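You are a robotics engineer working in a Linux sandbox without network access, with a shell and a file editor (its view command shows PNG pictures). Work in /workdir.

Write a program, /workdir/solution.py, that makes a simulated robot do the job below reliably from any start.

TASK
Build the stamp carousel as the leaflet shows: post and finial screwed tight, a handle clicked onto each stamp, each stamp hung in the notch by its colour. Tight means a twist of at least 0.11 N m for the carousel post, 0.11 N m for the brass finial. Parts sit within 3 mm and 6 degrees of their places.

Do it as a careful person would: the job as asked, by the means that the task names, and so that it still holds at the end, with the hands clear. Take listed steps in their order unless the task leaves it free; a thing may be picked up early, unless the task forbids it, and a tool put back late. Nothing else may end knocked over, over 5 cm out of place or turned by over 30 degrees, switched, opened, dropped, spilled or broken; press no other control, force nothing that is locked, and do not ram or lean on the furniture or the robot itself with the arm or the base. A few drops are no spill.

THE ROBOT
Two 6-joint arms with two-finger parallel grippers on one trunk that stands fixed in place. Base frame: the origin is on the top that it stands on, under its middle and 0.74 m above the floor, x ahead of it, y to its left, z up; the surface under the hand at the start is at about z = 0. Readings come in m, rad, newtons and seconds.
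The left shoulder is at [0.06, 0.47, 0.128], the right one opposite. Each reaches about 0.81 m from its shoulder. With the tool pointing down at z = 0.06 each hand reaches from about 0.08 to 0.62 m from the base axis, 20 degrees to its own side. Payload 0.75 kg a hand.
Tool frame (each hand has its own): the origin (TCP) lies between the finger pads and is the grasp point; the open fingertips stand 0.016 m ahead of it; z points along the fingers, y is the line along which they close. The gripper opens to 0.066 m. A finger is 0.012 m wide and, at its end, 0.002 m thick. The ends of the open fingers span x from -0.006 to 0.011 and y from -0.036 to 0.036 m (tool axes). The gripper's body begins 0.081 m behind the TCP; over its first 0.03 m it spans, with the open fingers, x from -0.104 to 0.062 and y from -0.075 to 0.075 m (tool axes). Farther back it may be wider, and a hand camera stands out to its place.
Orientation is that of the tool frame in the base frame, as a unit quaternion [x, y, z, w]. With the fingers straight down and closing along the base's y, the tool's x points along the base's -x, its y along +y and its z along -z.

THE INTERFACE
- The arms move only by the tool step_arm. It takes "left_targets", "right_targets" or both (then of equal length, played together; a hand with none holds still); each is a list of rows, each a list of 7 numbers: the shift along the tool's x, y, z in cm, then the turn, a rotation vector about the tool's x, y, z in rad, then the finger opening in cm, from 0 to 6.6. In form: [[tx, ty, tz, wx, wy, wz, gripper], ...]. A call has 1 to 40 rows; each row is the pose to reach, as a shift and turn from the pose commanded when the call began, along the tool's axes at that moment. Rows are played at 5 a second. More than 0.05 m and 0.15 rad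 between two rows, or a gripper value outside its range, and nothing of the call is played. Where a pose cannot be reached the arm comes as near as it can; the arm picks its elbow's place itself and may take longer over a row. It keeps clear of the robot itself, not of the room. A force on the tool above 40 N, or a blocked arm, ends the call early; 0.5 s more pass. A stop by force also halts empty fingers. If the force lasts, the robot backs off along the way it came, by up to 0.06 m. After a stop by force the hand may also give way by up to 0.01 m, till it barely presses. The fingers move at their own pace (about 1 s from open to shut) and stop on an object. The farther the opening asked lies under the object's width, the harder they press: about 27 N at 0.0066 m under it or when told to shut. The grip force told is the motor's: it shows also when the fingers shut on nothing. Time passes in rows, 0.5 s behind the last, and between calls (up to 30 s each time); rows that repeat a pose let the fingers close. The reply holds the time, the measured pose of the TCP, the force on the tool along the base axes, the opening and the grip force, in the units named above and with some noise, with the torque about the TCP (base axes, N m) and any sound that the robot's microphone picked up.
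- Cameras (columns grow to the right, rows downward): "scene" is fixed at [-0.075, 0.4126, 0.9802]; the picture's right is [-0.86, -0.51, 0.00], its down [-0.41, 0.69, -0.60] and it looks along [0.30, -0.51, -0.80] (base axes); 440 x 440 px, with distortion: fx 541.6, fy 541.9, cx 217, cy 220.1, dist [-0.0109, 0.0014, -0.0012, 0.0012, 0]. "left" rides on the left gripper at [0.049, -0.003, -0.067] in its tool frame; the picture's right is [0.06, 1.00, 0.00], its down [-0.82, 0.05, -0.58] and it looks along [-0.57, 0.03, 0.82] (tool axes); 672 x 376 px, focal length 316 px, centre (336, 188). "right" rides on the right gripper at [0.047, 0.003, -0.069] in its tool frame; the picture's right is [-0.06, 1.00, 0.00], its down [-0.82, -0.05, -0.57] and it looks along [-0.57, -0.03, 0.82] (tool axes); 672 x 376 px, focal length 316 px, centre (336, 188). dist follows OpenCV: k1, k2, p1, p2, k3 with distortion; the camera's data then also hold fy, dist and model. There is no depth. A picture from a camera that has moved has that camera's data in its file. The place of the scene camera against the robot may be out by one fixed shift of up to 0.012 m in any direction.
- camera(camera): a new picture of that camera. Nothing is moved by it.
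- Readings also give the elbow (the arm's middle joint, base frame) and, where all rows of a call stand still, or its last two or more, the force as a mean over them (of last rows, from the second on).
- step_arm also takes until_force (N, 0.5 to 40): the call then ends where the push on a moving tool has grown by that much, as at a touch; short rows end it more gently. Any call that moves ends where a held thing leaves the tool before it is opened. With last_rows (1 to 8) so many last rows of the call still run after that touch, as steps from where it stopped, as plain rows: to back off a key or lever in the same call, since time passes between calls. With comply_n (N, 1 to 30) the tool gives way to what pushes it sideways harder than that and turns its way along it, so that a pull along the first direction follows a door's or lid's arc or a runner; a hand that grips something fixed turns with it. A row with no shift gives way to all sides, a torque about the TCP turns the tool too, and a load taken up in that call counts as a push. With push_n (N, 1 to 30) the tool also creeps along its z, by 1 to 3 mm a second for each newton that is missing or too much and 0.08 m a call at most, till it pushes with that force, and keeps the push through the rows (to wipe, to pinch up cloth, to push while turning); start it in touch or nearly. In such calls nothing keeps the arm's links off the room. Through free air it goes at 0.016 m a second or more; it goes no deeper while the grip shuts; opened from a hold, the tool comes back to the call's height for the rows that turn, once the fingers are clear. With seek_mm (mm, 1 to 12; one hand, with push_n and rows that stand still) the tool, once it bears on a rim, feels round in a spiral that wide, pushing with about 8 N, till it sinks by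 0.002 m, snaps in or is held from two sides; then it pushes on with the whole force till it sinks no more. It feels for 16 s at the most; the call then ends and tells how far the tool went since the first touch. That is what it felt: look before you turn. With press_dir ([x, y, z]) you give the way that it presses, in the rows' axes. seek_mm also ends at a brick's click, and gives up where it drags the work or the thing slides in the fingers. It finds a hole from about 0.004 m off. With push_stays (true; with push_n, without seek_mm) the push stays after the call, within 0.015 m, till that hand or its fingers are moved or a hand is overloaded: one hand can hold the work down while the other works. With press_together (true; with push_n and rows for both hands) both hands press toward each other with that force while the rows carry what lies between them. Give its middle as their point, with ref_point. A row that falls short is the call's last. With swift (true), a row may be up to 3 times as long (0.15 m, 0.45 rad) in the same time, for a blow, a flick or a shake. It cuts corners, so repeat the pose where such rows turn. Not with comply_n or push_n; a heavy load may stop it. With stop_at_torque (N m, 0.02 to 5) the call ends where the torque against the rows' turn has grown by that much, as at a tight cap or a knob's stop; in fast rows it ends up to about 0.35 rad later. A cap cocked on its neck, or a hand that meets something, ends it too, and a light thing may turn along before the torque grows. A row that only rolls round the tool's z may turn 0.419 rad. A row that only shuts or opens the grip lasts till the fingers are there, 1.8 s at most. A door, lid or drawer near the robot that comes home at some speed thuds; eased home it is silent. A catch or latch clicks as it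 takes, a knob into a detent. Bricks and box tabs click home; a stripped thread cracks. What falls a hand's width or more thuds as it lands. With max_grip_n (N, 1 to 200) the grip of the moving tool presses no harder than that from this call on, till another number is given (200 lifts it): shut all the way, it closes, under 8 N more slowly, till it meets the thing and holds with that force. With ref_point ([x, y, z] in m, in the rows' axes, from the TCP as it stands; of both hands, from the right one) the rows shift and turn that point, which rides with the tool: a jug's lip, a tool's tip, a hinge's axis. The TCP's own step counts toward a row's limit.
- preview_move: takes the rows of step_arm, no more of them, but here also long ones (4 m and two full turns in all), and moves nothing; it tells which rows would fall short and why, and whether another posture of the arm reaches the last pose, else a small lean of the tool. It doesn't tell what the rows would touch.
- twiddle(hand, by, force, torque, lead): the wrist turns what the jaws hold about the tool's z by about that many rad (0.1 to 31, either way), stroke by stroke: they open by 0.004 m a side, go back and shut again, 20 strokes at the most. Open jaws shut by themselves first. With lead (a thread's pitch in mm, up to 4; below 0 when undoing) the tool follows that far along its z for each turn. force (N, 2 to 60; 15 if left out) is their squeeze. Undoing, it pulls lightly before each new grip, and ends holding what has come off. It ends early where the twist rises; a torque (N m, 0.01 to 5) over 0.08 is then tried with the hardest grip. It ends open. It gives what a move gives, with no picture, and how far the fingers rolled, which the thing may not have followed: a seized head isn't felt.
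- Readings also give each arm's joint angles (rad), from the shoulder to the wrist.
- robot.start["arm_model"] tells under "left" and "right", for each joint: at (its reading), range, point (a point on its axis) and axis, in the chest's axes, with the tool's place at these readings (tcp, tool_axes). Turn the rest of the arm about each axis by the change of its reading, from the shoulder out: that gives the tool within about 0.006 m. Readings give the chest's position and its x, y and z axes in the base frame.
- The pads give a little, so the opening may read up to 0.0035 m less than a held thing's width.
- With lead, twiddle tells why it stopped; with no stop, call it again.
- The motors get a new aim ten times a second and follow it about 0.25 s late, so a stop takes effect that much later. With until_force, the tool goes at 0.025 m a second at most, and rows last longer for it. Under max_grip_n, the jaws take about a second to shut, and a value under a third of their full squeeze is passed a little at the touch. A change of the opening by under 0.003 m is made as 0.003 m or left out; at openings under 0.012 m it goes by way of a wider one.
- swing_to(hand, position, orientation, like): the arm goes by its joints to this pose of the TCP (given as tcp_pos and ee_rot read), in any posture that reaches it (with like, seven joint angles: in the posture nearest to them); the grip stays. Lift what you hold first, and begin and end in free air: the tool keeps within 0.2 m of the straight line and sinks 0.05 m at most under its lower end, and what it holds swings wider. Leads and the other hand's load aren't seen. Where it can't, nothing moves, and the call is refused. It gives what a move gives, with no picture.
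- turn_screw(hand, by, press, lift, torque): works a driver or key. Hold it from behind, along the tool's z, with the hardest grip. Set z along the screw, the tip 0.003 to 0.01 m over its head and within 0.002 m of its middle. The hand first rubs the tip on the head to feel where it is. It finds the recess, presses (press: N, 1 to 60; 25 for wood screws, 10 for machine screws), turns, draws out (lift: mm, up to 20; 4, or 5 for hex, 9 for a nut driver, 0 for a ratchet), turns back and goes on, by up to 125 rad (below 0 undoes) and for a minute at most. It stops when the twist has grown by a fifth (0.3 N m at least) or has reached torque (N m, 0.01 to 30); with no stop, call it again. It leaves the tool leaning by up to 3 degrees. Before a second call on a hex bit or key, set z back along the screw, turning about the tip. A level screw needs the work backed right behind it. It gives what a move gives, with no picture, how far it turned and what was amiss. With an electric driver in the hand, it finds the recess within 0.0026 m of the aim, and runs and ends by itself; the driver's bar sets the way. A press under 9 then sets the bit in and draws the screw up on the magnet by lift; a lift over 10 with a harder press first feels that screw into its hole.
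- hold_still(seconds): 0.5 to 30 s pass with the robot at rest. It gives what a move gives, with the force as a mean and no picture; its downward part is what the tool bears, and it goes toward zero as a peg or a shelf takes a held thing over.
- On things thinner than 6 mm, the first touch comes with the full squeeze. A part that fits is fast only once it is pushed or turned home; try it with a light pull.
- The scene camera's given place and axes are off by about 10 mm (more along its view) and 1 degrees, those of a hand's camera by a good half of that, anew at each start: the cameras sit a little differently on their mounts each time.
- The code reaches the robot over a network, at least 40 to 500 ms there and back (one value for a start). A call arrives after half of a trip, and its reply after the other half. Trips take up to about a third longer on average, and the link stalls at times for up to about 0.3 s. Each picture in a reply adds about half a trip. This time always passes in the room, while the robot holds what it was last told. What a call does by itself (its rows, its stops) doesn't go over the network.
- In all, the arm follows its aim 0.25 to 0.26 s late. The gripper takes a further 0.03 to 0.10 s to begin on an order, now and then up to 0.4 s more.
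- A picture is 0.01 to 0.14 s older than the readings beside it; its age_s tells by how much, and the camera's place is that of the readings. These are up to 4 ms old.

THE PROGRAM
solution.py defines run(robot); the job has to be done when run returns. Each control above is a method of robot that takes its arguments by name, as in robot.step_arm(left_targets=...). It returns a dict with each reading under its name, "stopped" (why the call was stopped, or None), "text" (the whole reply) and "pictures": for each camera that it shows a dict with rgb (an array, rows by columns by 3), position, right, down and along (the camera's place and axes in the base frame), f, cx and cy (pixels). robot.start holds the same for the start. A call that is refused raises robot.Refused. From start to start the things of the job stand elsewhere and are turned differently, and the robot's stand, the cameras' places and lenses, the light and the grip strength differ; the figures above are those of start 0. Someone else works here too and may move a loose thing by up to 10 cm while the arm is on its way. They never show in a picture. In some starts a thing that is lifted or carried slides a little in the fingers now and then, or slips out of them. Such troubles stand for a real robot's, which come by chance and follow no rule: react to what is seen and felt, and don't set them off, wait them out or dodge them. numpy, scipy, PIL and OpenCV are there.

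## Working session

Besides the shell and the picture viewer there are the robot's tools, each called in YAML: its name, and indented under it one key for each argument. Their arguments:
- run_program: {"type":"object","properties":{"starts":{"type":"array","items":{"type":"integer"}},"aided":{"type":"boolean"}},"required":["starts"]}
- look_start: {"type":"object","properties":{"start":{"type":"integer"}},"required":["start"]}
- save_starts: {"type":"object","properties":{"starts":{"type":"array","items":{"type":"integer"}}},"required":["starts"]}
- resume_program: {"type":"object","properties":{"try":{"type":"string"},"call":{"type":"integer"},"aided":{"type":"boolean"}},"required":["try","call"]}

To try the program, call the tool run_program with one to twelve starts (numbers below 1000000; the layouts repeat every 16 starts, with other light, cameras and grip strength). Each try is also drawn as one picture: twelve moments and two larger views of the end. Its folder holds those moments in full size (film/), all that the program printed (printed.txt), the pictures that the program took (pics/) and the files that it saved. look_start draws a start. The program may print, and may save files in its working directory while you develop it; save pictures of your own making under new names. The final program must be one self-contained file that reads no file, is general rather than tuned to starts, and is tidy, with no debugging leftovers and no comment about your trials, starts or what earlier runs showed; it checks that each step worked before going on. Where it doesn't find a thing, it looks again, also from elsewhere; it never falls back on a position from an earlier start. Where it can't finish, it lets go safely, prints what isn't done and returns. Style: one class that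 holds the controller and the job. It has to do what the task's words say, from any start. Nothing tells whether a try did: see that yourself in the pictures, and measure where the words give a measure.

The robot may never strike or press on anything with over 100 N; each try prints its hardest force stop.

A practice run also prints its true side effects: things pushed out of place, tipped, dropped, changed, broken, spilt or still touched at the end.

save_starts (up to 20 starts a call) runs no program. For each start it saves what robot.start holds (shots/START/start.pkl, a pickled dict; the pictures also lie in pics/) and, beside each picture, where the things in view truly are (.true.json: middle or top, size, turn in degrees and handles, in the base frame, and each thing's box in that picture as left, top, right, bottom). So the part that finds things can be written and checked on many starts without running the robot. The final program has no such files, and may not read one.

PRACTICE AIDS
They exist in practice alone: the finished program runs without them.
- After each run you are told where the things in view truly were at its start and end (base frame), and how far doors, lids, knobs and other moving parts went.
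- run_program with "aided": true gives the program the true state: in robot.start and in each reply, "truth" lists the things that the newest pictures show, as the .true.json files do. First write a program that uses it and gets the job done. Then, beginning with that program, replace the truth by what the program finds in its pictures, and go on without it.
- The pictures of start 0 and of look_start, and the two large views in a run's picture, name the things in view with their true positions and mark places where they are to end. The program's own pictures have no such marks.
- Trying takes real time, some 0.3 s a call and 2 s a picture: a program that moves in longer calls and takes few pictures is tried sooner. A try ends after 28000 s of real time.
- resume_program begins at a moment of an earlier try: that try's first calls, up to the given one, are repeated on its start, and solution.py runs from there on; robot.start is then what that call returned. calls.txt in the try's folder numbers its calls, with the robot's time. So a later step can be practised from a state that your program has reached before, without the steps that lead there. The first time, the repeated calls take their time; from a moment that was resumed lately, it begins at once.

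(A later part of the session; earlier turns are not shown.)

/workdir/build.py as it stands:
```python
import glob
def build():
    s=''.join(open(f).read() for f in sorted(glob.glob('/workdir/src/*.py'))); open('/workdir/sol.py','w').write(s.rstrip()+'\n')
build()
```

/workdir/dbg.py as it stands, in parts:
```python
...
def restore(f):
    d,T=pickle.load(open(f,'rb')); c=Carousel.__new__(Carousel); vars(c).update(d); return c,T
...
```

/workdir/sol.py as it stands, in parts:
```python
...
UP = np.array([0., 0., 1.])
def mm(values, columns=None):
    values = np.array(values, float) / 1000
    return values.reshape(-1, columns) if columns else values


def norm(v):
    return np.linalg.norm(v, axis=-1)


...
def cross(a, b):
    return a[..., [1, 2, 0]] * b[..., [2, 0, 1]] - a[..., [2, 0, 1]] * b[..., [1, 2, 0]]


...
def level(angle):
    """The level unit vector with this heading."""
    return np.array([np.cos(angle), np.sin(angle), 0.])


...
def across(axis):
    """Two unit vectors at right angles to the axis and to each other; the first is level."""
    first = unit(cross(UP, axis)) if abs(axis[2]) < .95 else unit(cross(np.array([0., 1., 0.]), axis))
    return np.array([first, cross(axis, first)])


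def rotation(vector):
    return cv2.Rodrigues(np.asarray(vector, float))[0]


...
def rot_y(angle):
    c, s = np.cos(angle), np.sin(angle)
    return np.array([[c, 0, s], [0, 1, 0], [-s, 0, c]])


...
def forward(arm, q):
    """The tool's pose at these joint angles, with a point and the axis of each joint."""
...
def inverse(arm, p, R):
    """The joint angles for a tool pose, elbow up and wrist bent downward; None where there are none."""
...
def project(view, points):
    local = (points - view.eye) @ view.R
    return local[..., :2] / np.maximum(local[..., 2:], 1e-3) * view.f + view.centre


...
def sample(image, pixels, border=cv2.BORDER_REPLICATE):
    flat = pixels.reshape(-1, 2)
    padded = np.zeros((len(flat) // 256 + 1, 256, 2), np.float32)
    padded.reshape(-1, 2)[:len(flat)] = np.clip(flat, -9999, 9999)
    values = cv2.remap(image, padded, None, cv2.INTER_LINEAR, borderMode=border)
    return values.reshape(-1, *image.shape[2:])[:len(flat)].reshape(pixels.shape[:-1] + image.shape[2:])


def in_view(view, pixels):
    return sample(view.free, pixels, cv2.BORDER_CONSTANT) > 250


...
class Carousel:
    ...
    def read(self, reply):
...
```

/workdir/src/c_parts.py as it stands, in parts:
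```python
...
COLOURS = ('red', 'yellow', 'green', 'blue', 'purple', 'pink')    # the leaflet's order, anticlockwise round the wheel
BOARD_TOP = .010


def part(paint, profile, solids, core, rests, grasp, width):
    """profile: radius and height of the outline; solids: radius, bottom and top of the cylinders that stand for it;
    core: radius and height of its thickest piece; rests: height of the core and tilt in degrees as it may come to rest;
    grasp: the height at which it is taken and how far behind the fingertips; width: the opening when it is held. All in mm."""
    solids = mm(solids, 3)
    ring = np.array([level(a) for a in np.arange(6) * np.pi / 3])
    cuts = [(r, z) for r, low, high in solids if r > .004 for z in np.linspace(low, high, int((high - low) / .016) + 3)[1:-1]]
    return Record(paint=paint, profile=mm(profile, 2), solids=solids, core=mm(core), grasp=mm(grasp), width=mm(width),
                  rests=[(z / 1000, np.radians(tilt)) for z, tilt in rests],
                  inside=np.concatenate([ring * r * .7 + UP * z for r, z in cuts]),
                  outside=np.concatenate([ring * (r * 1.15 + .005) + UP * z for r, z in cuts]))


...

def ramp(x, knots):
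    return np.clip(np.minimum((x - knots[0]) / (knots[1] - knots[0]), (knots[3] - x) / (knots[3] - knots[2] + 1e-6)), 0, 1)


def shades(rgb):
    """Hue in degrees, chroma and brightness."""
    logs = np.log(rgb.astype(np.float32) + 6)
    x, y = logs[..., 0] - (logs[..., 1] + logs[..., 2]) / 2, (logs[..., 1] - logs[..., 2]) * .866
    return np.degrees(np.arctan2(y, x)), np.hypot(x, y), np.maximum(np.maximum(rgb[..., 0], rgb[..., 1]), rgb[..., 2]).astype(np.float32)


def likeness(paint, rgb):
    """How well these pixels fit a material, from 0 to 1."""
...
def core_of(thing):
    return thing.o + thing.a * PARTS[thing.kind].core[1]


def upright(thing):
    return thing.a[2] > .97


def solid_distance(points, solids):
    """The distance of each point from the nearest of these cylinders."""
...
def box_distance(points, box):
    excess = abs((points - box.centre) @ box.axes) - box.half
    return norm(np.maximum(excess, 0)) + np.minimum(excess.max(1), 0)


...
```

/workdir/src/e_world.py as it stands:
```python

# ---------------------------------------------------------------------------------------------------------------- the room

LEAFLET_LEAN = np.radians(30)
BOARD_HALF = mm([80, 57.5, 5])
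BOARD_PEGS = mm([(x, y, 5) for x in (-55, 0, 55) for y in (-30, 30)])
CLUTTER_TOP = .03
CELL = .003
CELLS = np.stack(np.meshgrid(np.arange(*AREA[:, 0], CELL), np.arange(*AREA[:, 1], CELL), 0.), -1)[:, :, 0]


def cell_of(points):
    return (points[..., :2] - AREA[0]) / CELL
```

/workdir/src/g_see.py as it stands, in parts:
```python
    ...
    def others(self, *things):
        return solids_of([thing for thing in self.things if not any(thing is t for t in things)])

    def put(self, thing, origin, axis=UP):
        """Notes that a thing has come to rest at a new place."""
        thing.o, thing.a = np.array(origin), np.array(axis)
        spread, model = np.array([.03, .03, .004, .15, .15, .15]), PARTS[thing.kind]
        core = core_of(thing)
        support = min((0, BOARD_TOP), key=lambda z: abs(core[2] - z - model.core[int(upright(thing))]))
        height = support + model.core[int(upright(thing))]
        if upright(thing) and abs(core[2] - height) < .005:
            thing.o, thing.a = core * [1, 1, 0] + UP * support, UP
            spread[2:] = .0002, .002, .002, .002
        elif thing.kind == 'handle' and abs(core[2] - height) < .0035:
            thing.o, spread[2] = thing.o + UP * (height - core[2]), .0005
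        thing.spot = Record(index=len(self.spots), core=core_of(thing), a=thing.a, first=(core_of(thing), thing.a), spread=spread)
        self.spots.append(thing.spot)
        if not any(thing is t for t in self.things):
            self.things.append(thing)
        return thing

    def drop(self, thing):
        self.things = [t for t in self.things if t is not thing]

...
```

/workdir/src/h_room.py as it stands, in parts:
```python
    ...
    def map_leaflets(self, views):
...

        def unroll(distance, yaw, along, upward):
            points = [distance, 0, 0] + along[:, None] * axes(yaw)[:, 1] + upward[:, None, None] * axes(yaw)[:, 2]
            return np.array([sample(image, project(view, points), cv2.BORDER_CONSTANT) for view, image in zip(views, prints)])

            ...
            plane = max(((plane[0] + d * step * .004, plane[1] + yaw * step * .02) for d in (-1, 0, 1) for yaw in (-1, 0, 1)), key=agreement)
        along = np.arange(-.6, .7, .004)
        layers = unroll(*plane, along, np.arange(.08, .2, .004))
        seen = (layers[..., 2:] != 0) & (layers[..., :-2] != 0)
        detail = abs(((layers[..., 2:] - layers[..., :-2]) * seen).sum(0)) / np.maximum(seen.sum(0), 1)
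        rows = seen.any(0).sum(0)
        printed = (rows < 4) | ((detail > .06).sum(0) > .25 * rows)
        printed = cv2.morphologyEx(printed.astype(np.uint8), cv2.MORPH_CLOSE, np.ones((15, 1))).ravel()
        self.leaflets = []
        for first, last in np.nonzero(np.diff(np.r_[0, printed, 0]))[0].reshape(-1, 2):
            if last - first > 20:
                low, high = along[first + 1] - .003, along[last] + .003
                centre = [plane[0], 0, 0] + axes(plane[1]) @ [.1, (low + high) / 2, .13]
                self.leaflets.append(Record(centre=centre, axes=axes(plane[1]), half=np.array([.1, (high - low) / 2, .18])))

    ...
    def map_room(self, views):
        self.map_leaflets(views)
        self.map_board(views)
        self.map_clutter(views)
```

View /workdir/v/m.png

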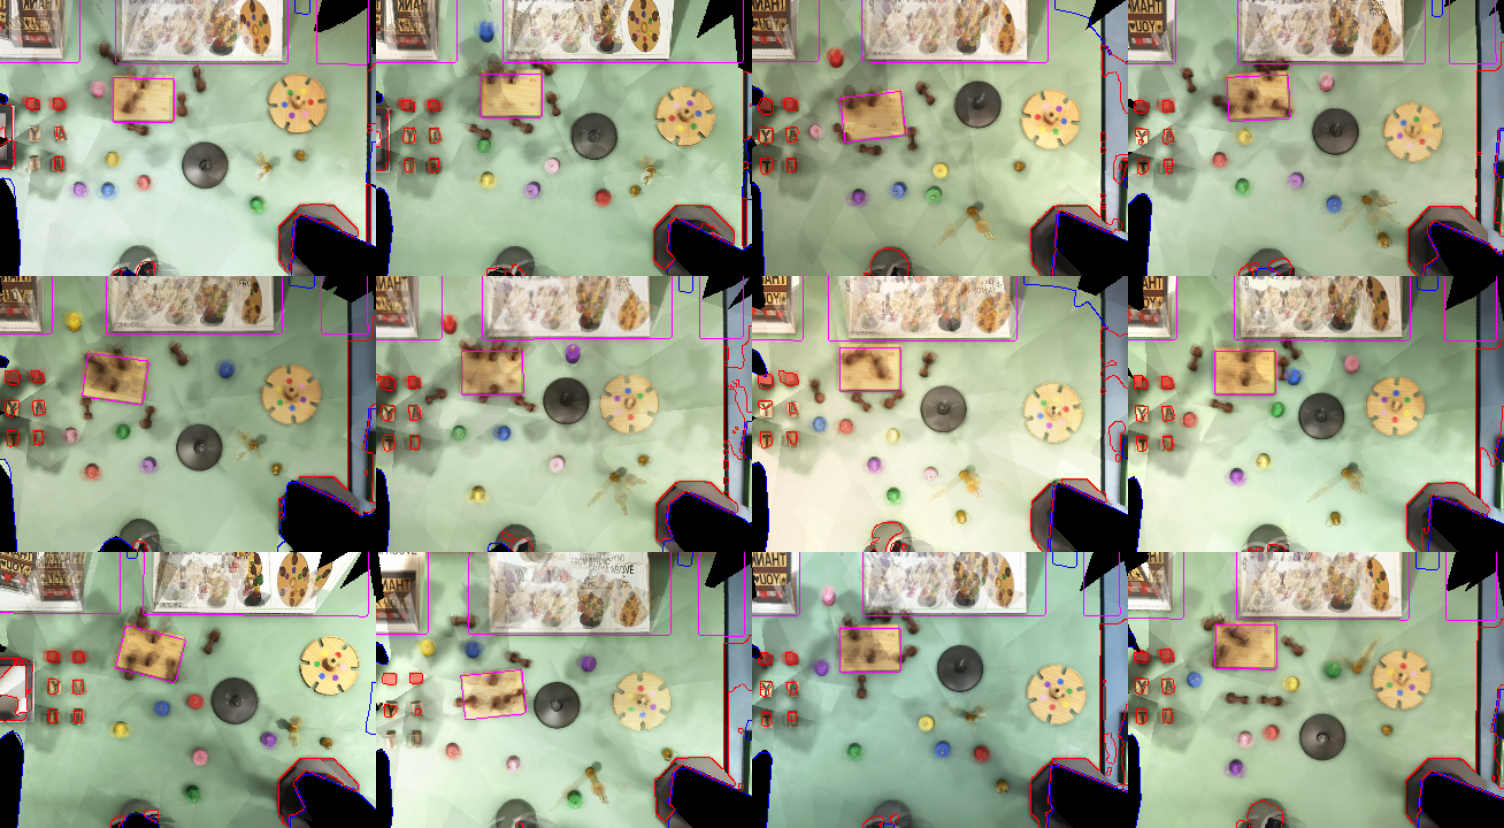

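```bash
cd /workdir; python3 - <<'EOF'
s=open('src/h_room.py').read()
i=s.index("        def unroll("); j=s.index("        self.leaflets = []")
s=s[:i]+'''        def pixels(view, plane, along, upward):
            frame = axes(plane[1])
            return project(view, [plane[0], 0, 0] + along[:, None] * frame[:, 1] + upward[:, None, None] * frame[:, 2])

        def agreement(plane):
            grid = np.arange(-.42, .4, .007), np.arange(.01, .25, .007)
            layers = np.array([sample(image, pixels(view, plane, *grid), cv2.BORDER_CONSTANT) for view, image in zip(views, prints)])
            return (layers.sum(0) ** 2 - (layers ** 2).sum(0)).mean()

        plane = max(((d, yaw) for d in np.arange(.42, .66, .007) for yaw in np.arange(-.15, .16, .05)), key=agreement)
        for step in (1, .5, .25):
            plane = max(((plane[0] + d * step * .004, plane[1] + yaw * step * .02) for d in (-1, 0, 1) for yaw in (-1, 0, 1)), key=agreement)
        along, paper, seen = np.arange(-.6, .7, .003), 0, 0
        for view in views:
            where = pixels(view, plane, along, np.arange(.1, .2, .005))
            _, chroma, value = shades(sample(view.image, where))
            shown = in_view(view, where)
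            white = (chroma < .27) & (value > 110) & (likeness('mat', sample(view.image, where)) * (chroma > .1) < .5)
            paper, seen = paper + (shown & white).sum(0), seen + shown.sum(0)
        printed = cv2.morphologyEx((paper >= .5 * seen).astype(np.uint8), cv2.MORPH_CLOSE, np.ones((27, 1))).ravel()
'''+s[j:]
s=s.replace("low, high = along[first + 1] - .003, along[last] + .003","low, high = along[first] - .003, along[last - 1] + .003")
open('src/h_room.py','w').write(s)

s=open('src/c_parts.py').read()
i=s.index("def part("); j=s.index("def ramp")
s=s[:i]+'''def part(paint, profile, solids, core, rests, grasp, width, righting=0):
    """Lengths in mm, angles in degrees.
    profile: radius and height of its outline; solids: radius, bottom and top of the cylinders that stand for it;
    core: radius and height of its thickest piece; rests: height of the core and tilt in the ways that it may come to rest;
    grasp: the height at which it is taken from above, from the side, and where on the pads (x, and back from the tips);
    width: least and most opening when held; righting: the tilt from which it safely falls onto its base."""
    solids = mm(solids, 3)
    ring = np.array([level(a) for a in np.arange(6) * np.pi / 3])
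    cuts = [(r, z) for r, low, high in solids if r > .004 for z in np.linspace(low, high, int((high - low) / .016) + 3)[1:-1]]
    rims = [r * level(a) + UP * z for r, low, high in solids for z in (low, high) for a in np.linspace(0, 6.28, 4 + int(r / .004))[1:]]
    return Record(paint=paint, profile=mm(profile, 2), solids=solids, core=mm(core), grasp=mm(grasp), width=mm(width),
                  rests=[(z / 1000, np.radians(tilt)) for z, tilt in rests], righting=np.radians(righting), rims=np.array(rims),
                  inside=np.concatenate([ring * r * .7 + UP * z for r, z in cuts]),
                  outside=np.concatenate([ring * (r * 1.15 + .005) + UP * z for r, z in cuts]))


PARTS = {
    'foot': part('black', [0, 0, 60, 0, 60, 6, 58, 7.5, 15.5, 15, 12, 26, 4, 26, 4, 37, 3, 38, 0, 38],
                 [60, 0, 8, 38, 8, 13, 14, 13, 26, 4, 26, 38], (45, 9), [(9, 0)], (22, 22, 3, 5), (20, 30)),
    'post': part('brass', [0, 0, 12, 0, 12, 14, 9, 14, 9, 66, 13, 66, 13, 70, 5, 70, 5, 93, 4, 94, 3, 94, 3, 105, 2, 106, 0, 106],
                 [12, 0, 14, 9, 14, 66, 13, 66, 70, 4.5, 70, 106], (11, 50), [(50, 0), (12.5, 89)], (51, 42, 1, 6), (13, 25)),
    'wheel': part('beech', [0, 0, 75.3, 0, 75.3, 8, 15, 8, 15, 24, 0, 24],
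                  [75, 0, 8, 15, 8, 24], (55, 6), [(6, 0)], (17, 17, 2.5, 6), (25, 31)),
    'finial': part('brass', [0, 0, 12.4, 0, 12.4, 11.5, 10.8, 18, 6.7, 23, 1.5, 27, 0, 27],
                   [12.4, 0, 18, 7, 18, 27], (12.4, 11), [(11, 0), (12.4, 90)], (9, 8, 1.5, 5.5), (20, 26), 25),
    'handle': part('walnut', [0, 0, 10, 0, 10, 11, 4.5, 16, 4.5, 35.2, 11.8, 35.2, 12.5, 39.6, 12.5, 46.8, 10.1, 52, 4.3, 56, 0, 56],
                   [10, 0, 13, 4.5, 13, 35, 12.5, 35, 54], (12.5, 44),
                   [(44, 0), (54, 0), (63.7, 0), (12.5, 86), (22.5, 86), (12.5, 100), (22.5, 72)], (43.2, 43.2, 3, 6.5), (20, 26)),
    **{colour: part(colour, [0, 0, 16.7, 0, 16.7, 2, 18, 2, 18, 19, 17, 19.7, 0, 19.7], [18, 0, 19.7, 3.5, 19.7, 29], (18, 12),
                    [(12, 0), (22, 0), (18, 90)], (11.5, 11, 3, 7), (31, 37), 30) for colour in COLOURS}}


'''+s[j:]
s=s.replace("BOARD_TOP = .010","BOARD_TOP, BLOCK_TOP = .010, .0197")
open('src/c_parts.py','w').write(s)
s=open('src/g_see.py').read()
s=s.replace("support = min((0, BOARD_TOP), key=lambda z:","supports = (0, BOARD_TOP, BLOCK_TOP) if upright(thing) and thing.kind == 'handle' else (0, BOARD_TOP)\n        support = min(supports, key=lambda z:")
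open('src/g_see.py','w').write(s)
EOF
cat >> src/e_world.py <<'EOF'

# Cylinders that stand for the trunk and the arms' bases.
ROBOT = np.array([(0, 0, 0, *UP, .06, .6)] + [(.06, y, 0, *UP, r, h) for y in (-.47, .47) for r, h in ((.115, .03), (.07, .19))])
# Cuts through a finger: z, least and most x, inner and outer y from the pad, and the room to be left round it.
FINGER_CUTS = mm([16, 0, 7, 0, 2, 0, 10, -3, 9, 0, 4.5, 0, 3, -6, 10.5, 1, 8, 0, -5, -9, 12, 1.5, 11, .5, -13, -12, 14, 2, 15, 1,
                  -21, -15, 15.5, 3, 18, 1.5, -33, -20, 19, 4, 23, 2, -45, -25, 23, 5, 27, 3, -58, -29, 26, 5, 29, 4], 6)
# Balls that fill the rest of the hand: rail, camera, bracket and wrist.
HAND_BALLS = mm([(x, y, z, 14) for x, z in ((-13, -82), (13, -82), (-23, -98), (23, -98)) for y in range(-66, 67, 22)]
                + [(x, y, z, 14) for x, z in ((36, -70), (52, -68), (53, -88)) for y in (-9, 9)]
                + [(x, y, z, 18) for x in (-54, -80, -106) for y in (-14, 14) for z in (-106, -126)]
                + [(0, 0, z, 42) for z in range(-120, -221, -25)])


def hand_balls(opening):
    fingers = [(x, side * (opening / 2 + y), z, room) for z, low, high, inner, outer, room in FINGER_CUTS
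               for side in (1, -1) for x, y in ((low, inner), (high, inner), (low, outer), ((low + high) / 2, outer), (high, outer))]
    return np.r_[fingers, HAND_BALLS]


def grip_pose(kind, origin, axis, turn, lean):
    """The tool's pose on a part: turned about the part's axis, and leaning from that axis about the line of the pads."""
    closing = np.array([np.cos(turn), np.sin(turn)]) @ across(axis)
    R = np.array([cross(axis, closing), closing, -axis]).T @ rot_y(lean)
    top, side, x, back = PARTS[kind].grasp
    return origin + axis * (top if abs(lean) < .3 else side) - R @ [x if abs(lean) < .3 else .003, 0, .016 - back], R


def strain(q, R):
    """How awkward and inexact a posture is."""
    return 5 * max(0, .75 - q[2]) + 6 * max(0, .7 - q[4]) + 3 * max(0, q[2] - 2.4) + .15 * q[3] ** 2 + 1.2 * (1 + R[2, 2])

EOF
cat > src/i_plan.py <<'EOF'
    # ---- planning

    def scene(self, *ignored):
        pegs = [(*(board.centre + board.axes @ peg), *UP, .0035, .008) for board in self.boards for peg in BOARD_PEGS]
        return np.r_[self.others(*ignored), ROBOT, np.reshape(pegs, (-1, 8))]

    def gaps(self, scene, chain, balls):
        """The room between the arm and the parts, the table, the leaflets, the board and the clutter."""
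        forearm = np.linspace(chain.points[2], chain.points[3], 8)[1:]
        points, radii = np.r_[chain.p + balls[:, :3] @ chain.R.T, forearm], np.r_[balls[:, 3], [.04] * 7]
        low = (points[:, 2] - radii).min()
        tops = np.maximum(scene[:, 2], scene[:, 2] + scene[:, 5] * scene[:, 7]) + scene[:, 6] * np.hypot(scene[:, 3], scene[:, 4])
        found = [solid_distance(points, scene[tops > low - .03]), 1.5 * points[:, 2],
                 np.hypot(sample(self.clutter, cell_of(points)), np.maximum(points[:, 2] - CLUTTER_TOP, 0))]
        return np.array([(distance - radii).min() for distance in found + [box_distance(points, box) for box in self.leaflets + self.boards]])

    def crowding(self, scene, chain, balls):
        gaps = self.gaps(scene, chain, balls)
        return np.inf if gaps.min() < self.least_gap else 3 * (np.maximum(1 - gaps / .008, 0) ** 2).sum()

    def best_grip(self, arm, thing, lean, scene, turns=24, tilt=0., bound=np.inf):
        """The best way for the hand to sit on a thing with this lean, or None. tilt lets the thing itself lean with the hand."""
        model, options = PARTS[thing.kind], []
        for turn in np.arange(turns) * 2 * np.pi / turns:
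            origin, axis = thing.o, thing.a
            if tilt:
                closing = np.array([np.cos(turn), np.sin(turn)]) @ across(axis)
                origin, axis = origin + UP * model.core[0] * np.sin(tilt), rotation(-np.sign(lean) * tilt * closing) @ axis
            p, R = grip_pose(thing.kind, origin, axis, turn, lean) if not tilt else self.tilted_pose(thing, origin, turn, lean, tilt)
            q = inverse(arm, p, R) if R[2, 2] < -.35 and abs(R[2, 1]) < .6 else None
            if q is not None and q[4] > .35 and abs(q[5]) < 2.9 and inverse(arm, p + UP * .03, R) is not None:
                cost = strain(q, R) + 3 * R[2, 1] ** 2 + .06 * abs(q[5] - arm.q[5])
                options.append(Record(arm=arm, thing=thing, turn=turn, lean=lean, p=p, R=R, q=q, cost=cost, o=origin, a=axis))
        best = None
        for option in sorted(options, key=lambda option: option.cost):
            if option.cost >= bound:
                break
            chain, posture = forward(arm, option.q), option.cost
            for play, price in ((.014, 0), (.007, .7)):
                opening = model.width[1] + play
                cost = posture + price + self.crowding(scene, chain, self.balls(opening)) if posture + price < bound else np.inf
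                if cost < bound:
                    best, bound, option.cost, option.opening = option, cost, cost, opening
        return best

    def tilted_pose(self, thing, origin, turn, lean, tilt):
        p, R = grip_pose(thing.kind, origin, thing.a, turn, lean)
        back = rotation(-np.sign(lean) * tilt * R[:, 1])
        return origin + back @ (p - origin), back @ R

    def balls(self, opening, cache={}):
        key = round(opening, 3)
        if key not in cache:
            cache[key] = hand_balls(key)
        return cache[key]

    def free_spots(self, scene):
        """Places on the mat with room round them, each with a price; those that suit the right arm come first."""
        cells = CELLS[::5, ::5].reshape(-1, 3)
        room = np.min([solid_distance(cells + UP * .005, scene), sample(self.unknown, cell_of(cells))]
                      + [box_distance(cells, box) for box in self.boards + self.leaflets], axis=0)
        from_foot, reach = norm(cells - self.foot.o * [1, 1, 0]), norm(cells[:, :2] - self.right.shoulder[:2])
        price = (3 * np.maximum(1 - room / .06, 0) ** 2 + 25 * np.maximum(reach - .46, 0) + 25 * np.maximum(.24 - reach, 0)
                 + 30 * np.maximum(.17 - from_foot, 0) + 20 * np.maximum(.2 - norm(cells), 0) + 2 * norm(cells - [.28, -.12, 0]))
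        chosen = []
        for i in np.argsort(price):
            if room[i] > .028 and from_foot[i] > .125 and reach[i] < .66 and all(norm(cells[i] - cell) > .025 for _, cell in chosen[-200:]):
                chosen.append((price[i], cells[i]))
        return chosen

    def best_place(self, arm, thing, lean, standing, scene, spots):
        """Where and how a thing held with this lean is best set down, standing or lying, for the right arm to go on with it."""
        model, best, bound = PARTS[thing.kind], None, 14.
        righting = model.righting if thing.block is None else .2
        for price, cell in spots:
            if price >= bound:
                break
            if norm(cell[:2] - arm.shoulder[:2]) > .76:
                continue
            if standing:
                poses = [(cell + UP * (0 if thing.block is None else BLOCK_TOP), UP)]
            else:
                slope = np.radians(96) if thing.block else [tilt for _, tilt in model.rests if tilt][0]
                axes = [level(yaw) * np.sin(slope) + UP * np.cos(slope) for yaw in np.arange(8) * np.pi / 4]
                poses = [(cell + UP * max(model.core[0], .0125) - axis * model.core[1] + axis * [.015, .015, 0], axis) for axis in axes]
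            for origin, axis in poses:
                placed = Record(kind=thing.kind, o=origin, a=axis)
                if not standing and solid_distance(np.array([origin]), scene)[0] < .025:
                    continue
                tilt = min(righting, max(0, abs(lean) - .45)) if standing else 0
                grip = self.best_grip(arm, placed, lean, scene, 18 if standing else 2, tilt, bound - price)
                if grip:
                    leans = (0,) if standing else np.radians([55, -55, 48, -48])
                    grip.cost += price + min((g.cost for g in (self.best_grip(self.right, placed, next_lean, scene, 12 if standing else 2)
                                                               for next_lean in leans) if g), default=6 if standing and arm is self.left else np.inf)
                    if grip.cost < bound:
                        best, bound = grip, grip.cost
        return best

    def best_move(self, things):
        """The cheapest way to take one of these things and set it down where the right arm can go on with it."""
        options, places = [], {}
        for thing in things:
            scene = self.scene(thing, thing.block)
            leans = (0, 15, 28, 40) if upright(thing) else (45, 50, 55, 60, 66, 75, 90, 105, 120)
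            for arm in self.arms:
                for lean in {sign * np.radians(lean) for lean in leans for sign in (1, -1)}:
                    grip = self.best_grip(arm, thing, lean, scene, 24 if upright(thing) else 36)
                    if grip:
                        grip.cost += .5 * (arm is self.left)
                        options += [(grip.cost, grip, True)] * (abs(lean) < 1.2) + [(grip.cost + 4, grip, False)] * (not upright(thing))
        scene = self.scene(*things) if len(things) == 1 else self.scene()
        spots, best, bound = self.free_spots(scene), None, np.inf
        for cost, grip, standing in sorted(options, key=lambda option: option[0]):
            if cost + (spots[0][0] if spots else np.inf) >= bound:
                break
            key = grip.arm.name, grip.lean, standing
            if key not in places:
                places[key] = self.best_place(grip.arm, grip.thing, grip.lean, standing, scene, spots)
            if places[key] and cost + places[key].cost < bound:
                best, bound = (grip, places[key]), cost + places[key].cost
        return best

EOF
python3 build.py; cat > d7.py <<'EOF'
from dbg import *
import time
def show(g): return f"{g.arm.name[0]} ({g.thing.o[0]:.2f},{g.thing.o[1]:.2f},a{g.thing.a[2]:.1f}) l{np.degrees(g.lean):.0f} c{g.cost:.1f} o{g.opening*1e3:.0f}"
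for st in map(int,sys.argv[1:]):
    c,T=restore(f'/tmp/s{st}.pkl'); c.map_room(c.views); c.least_gap=.0015
    print(st,[(round(float(b.centre[1]-b.half[1]),3),round(float(b.centre[1]+b.half[1]),3)) for b in c.leaflets])
    for t in c.things: t.block=None
    K=lambda k:[t for t in c.things if t.kind==k]; c.foot=K('foot')[0]
    def move(things):
        t0=time.time(); m=c.best_move(things)
        if not m: print('   NO MOVE',[(t.kind,t.o,t.a) for t in things]); return False
        g,p=m; print('   ',g.thing.kind,show(g),'->',show(p),f'{time.time()-t0:.1f}s'); g.thing.o,g.thing.a=p.thing.o,p.thing.a; return True
    for t in list(c.things):
        if (t.kind in COLOURS and norm(t.o-c.foot.o)<.12) or (t.kind=='handle' and norm((core_of(t)-c.foot.o)[:2])<.155): move([t])
    for k,z in(('post',.026),('wheel',.096),('finial',.12)):
        t=K(k)[0]; g=c.best_grip(c.right,t,0,c.scene(t))
        if not g or g.cost>1: print('   ',k,g and show(g))
        t.o=c.foot.o+UP*z
    for col in COLOURS:
        b=K(col)[0]
        for i in range(4):
            g=c.best_grip(c.right,Record(kind='handle',o=b.o+UP*BLOCK_TOP,a=UP),0,c.scene(b))
            if g and g.cost<1.5 or not move([b]): break
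        for i in range(4):
            G=[g for g in (c.best_grip(c.right,h,0,c.scene(h)) for h in K('handle') if upright(h)) if g and g.cost<3]
            if G: c.drop(G[0].thing); break
            if not move(K('handle')): break
        c.drop(b)
EOF
export OMP_NUM_THREADS=1 OPENBLAS_NUM_THREADS=1; time python3 d7.py 0 3
```

```text
0 [(-0.604, -0.469), (-0.379, 0.044), (0.191, 0.701)]Traceback (most recent call last):
  File "/workdir/d7.py", line 14, in <module>
    if (t.kind in COLOURS and norm(t.o-c.foot.o)<.12) or (t.kind=='handle' and norm((core_of(t)-c.foot.o)[:2])<.155): move([t])
                                                                                                                      ~~~~^^^^^
  File "/workdir/d7.py", line 10, in move
    t0=time.time(); m=c.best_move(things)
                      ~~~~~~~~~~~^^^^^^^^
  File "/workdir/sol.py", line 969, in best_move
    options += [(grip.cost, grip, True)] * (abs(lean) < 1.2) + [(grip.cost + 4, grip, False)] * (not upright(thing))
               ~~~~~~~~~~~~~~~~~~~~~~~~~~^~~~~~~~~~~~~~~~~~~
TypeError: can't multiply sequence by non-int of type 'numpy.bool'

real	0m2.166s
user	0m1.823s
sys	0m0.265s
```

```bash
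cd /workdir; ls; wc -l src/*.py; cat build.py; cat src/a_head.py src/b_arm.py
```

```text
__pycache__
an1.py
an2.py
an3.pkl
an3.py
an4.py
an5.py
an6.py
an7.pkl
an7.py
an8.py
an9.py
build.py
ctl.py
d1.py
d2.py
d3.pkl
d3.py
d4.pkl
d4.py
d5.py
d6.py
d7.py
dbg.py
dev.py
exp.py
g1.py
kin.py
mont.py
p1.py
pics
pp.sh
runs
shots
sol.py
solution.py
src
start0
t1.py
t2.py
t3.py
t4.py
t5.py
t6.py
t7.py
t8.py
t9.py
v
vis.py
   74 src/a_head.py
   91 src/b_arm.py
  116 src/c_parts.py
  217 src/d_vision.py
   45 src/e_world.py
   36 src/f_class.py
  188 src/g_see.py
   91 src/h_room.py
  123 src/i_plan.py
  981 total
import glob
def build():
    s=''.join(open(f).read() for f in sorted(glob.glob('/workdir/src/*.py'))); open('/workdir/sol.py','w').write(s.rstrip()+'\n')
build()
"""Builds the stamp carousel: post, wheel and finial onto the foot, then a handle onto each stamp and the stamp into its notch.

All parts are turned bodies, so one outline fit finds them in the pictures of the hand cameras. The same fits calibrate the
arms and the cameras' mounts as the job goes on. Lengths are in metres and angles in radians unless a table says otherwise.
"""
from types import SimpleNamespace as Record

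import cv2
import numpy as np
from scipy.spatial.transform import Rotation

cv2.setNumThreads(1)
UP = np.array([0., 0., 1.])


def mm(values, columns=None):
    values = np.array(values, float) / 1000
    return values.reshape(-1, columns) if columns else values


def norm(v):
    return np.linalg.norm(v, axis=-1)


def unit(v):
    v = np.asarray(v, float)
    return v / (norm(v)[..., None] + 1e-12)


def cross(a, b):
    return a[..., [1, 2, 0]] * b[..., [2, 0, 1]] - a[..., [2, 0, 1]] * b[..., [1, 2, 0]]


def wrap(angle):
    return (angle + np.pi) % (2 * np.pi) - np.pi


def level(angle):
    """The level unit vector with this heading."""
    return np.array([np.cos(angle), np.sin(angle), 0.])


def heading(v):
    return np.arctan2(v[1], v[0])


def across(axis):
    """Two unit vectors at right angles to the axis and to each other; the first is level."""
    first = unit(cross(UP, axis)) if abs(axis[2]) < .95 else unit(cross(np.array([0., 1., 0.]), axis))
    return np.array([first, cross(axis, first)])


def rotation(vector):
    return cv2.Rodrigues(np.asarray(vector, float))[0]


def rotvec(matrix):
    return Rotation.from_matrix(matrix).as_rotvec()


def rot_y(angle):
    c, s = np.cos(angle), np.sin(angle)
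    return np.array([[c, 0, s], [0, 1, 0], [-s, 0, c]])


def rot_z(angle):
    c, s = np.cos(angle), np.sin(angle)
    return np.array([[c, -s, 0], [s, c, 0], [0, 0, 1]])


def facing(yaw, lean=0.):
    """The tool pointing down, with its camera looking toward yaw and its fingers leaning that way."""
    return rot_z(yaw) @ rot_y(np.pi - lean)


# ---------------------------------------------------------------------------------------------------------------- the arms

JOINTS = [0, 1, 3, 4, 5, 6]
UPPER_ARM, FOREARM, HAND = np.array([.06, 0, .30]), .30, .20
REACH = norm(UPPER_ARM) + FOREARM
SAG = np.radians([0, -.226, -.145, -1.28, -.615, 0])    # how far each joint trails its aim, per N m of the arm's weight
GIVE = np.radians([.16, .14, .16, .65, .38, .55])       # the same per N m of a load on the tool
OPEN = .066
# Where the cameras look from at first: x, y, z of the tool, then heading and lean in degrees. The last pose is a resting place.
SURVEY = {
    'left': [(.35, .25, .22, -20, -10), (.36, .07, .20, 30, -10), (.33, .08, .21, -15, 15), (.37, .14, .22, -70, -10),
             (.27, .09, .22, -120, -10), (.20, .24, .22, -100, -10), (.29, .28, .22, -150, -10)],
    'right': [(.36, -.25, .22, -80, -10), (.22, -.40, .22, -20, -10), (.31, -.36, .21, 10, 15), (.24, -.13, .22, -20, -10),
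              (.33, -.14, .21, 10, 15), (.33, -.14, .22, 60, -10), (.27, -.10, .22, 120, -10), (.25, -.12, .22, -160, -10),
              (.29, -.37, .22, 150, -10)]}
REST = {'left': (.30, .40, .24, -20, 0), 'right': (.30, -.42, .24, 10, 0)}


def forward(arm, q):
    """The tool's pose at these joint angles, with a point and the axis of each joint."""
    base = rot_z(q[0])
    elbow = arm.shoulder + base @ rot_y(q[1]) @ UPPER_ARM
    fore = base @ rot_y(q[1] + q[2])
    wrist = elbow + fore[:, 2] * FOREARM
    rolled = fore @ rot_z(q[3])
    tool = rolled @ rot_y(q[4]) @ rot_z(q[5])
    return Record(p=wrist + tool[:, 2] * HAND, R=tool, points=np.array([arm.shoulder, arm.shoulder, elbow, wrist, wrist, wrist]),
                  axes=np.array([UP, base[:, 1], base[:, 1], fore[:, 2], rolled[:, 1], tool[:, 2]]))


def inverse(arm, p, R):
    """The joint angles for a tool pose, elbow up and wrist bent downward; None where there are none."""
    w = p - R[:, 2] * HAND - arm.shoulder
    radial, upper = np.hypot(w[0], w[1]), REACH - FOREARM
    span = np.hypot(radial, w[2])
    if not .1 < span < REACH - .004:
        return None
    slope, swing = np.arctan2(radial, w[2]), heading(w)
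    shoulder = slope - np.arccos((span ** 2 + upper ** 2 - FOREARM ** 2) / (2 * span * upper)) - np.arctan2(UPPER_ARM[0], UPPER_ARM[2])
    fore = slope + np.arccos((span ** 2 + FOREARM ** 2 - upper ** 2) / (2 * span * FOREARM))
    M = (rot_z(swing) @ rot_y(fore)).T @ R
    q = np.array([swing, shoulder, fore - shoulder, heading(M[:, 2]), np.arccos(np.clip(M[2, 2], -1, 1)), np.arctan2(M[2, 1], -M[2, 0])])
    return q if ((q > arm.limits[:, 0]) & (q < arm.limits[:, 1])).all() else None


def weight(chain):
    """The torque of the arm's own weight on each joint."""
    P = chain.points
    masses = np.array([.8, .7, .6])
    centres = np.array([(P[1] + P[2]) / 2, (P[2] + P[3]) / 2, P[3] + chain.R[:, 2] * .09])
    torque = np.zeros(6)
    for joint, link in ((1, 0), (2, 1), (3, 2), (4, 2)):
        moment = masses[link:] @ (centres[link:] - P[joint])
        torque[joint] = 9.81 * (moment[0] * chain.axes[joint, 1] - moment[1] * chain.axes[joint, 0])
    return torque


def slack(arm, q):
    """How far each joint trails its aim: the part due to weight, and the part due to friction (either way)."""
    load = weight(forward(arm, q))
    return load * SAG, np.radians([.13, .143 + .126 * abs(load[1]), .38, .115, .17, .1])


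def bend(arm, load):
    """True joint angles minus their readings under this load, as calibrated."""
    return arm.cal[:6] + load * arm.cal[[12, 12, 13, 14, 14, 14]]


def true_chain(arm, q):
    return forward(arm, q + bend(arm, weight(forward(arm, q))))


def solve(arm, p, R):
    """The joint readings at which the tool truly has this pose, or None."""
    q = inverse(arm, p, R)
    return None if q is None else q - bend(arm, weight(forward(arm, q)))


def station(arm, pose):
    return solve(arm, np.array(pose[:3]), facing(*np.radians(pose[3:])))


def tool_pose(reply, hand):
    return np.array(reply[hand + '_tcp_pos']), Rotation.from_quat(reply[hand + '_ee_rot']).as_matrix()


def camera_pose(picture):
    axes = np.array([picture['right'], picture['down'], picture['along']]).T
    return np.array(picture['position']), Rotation.from_matrix(axes).as_matrix()
```

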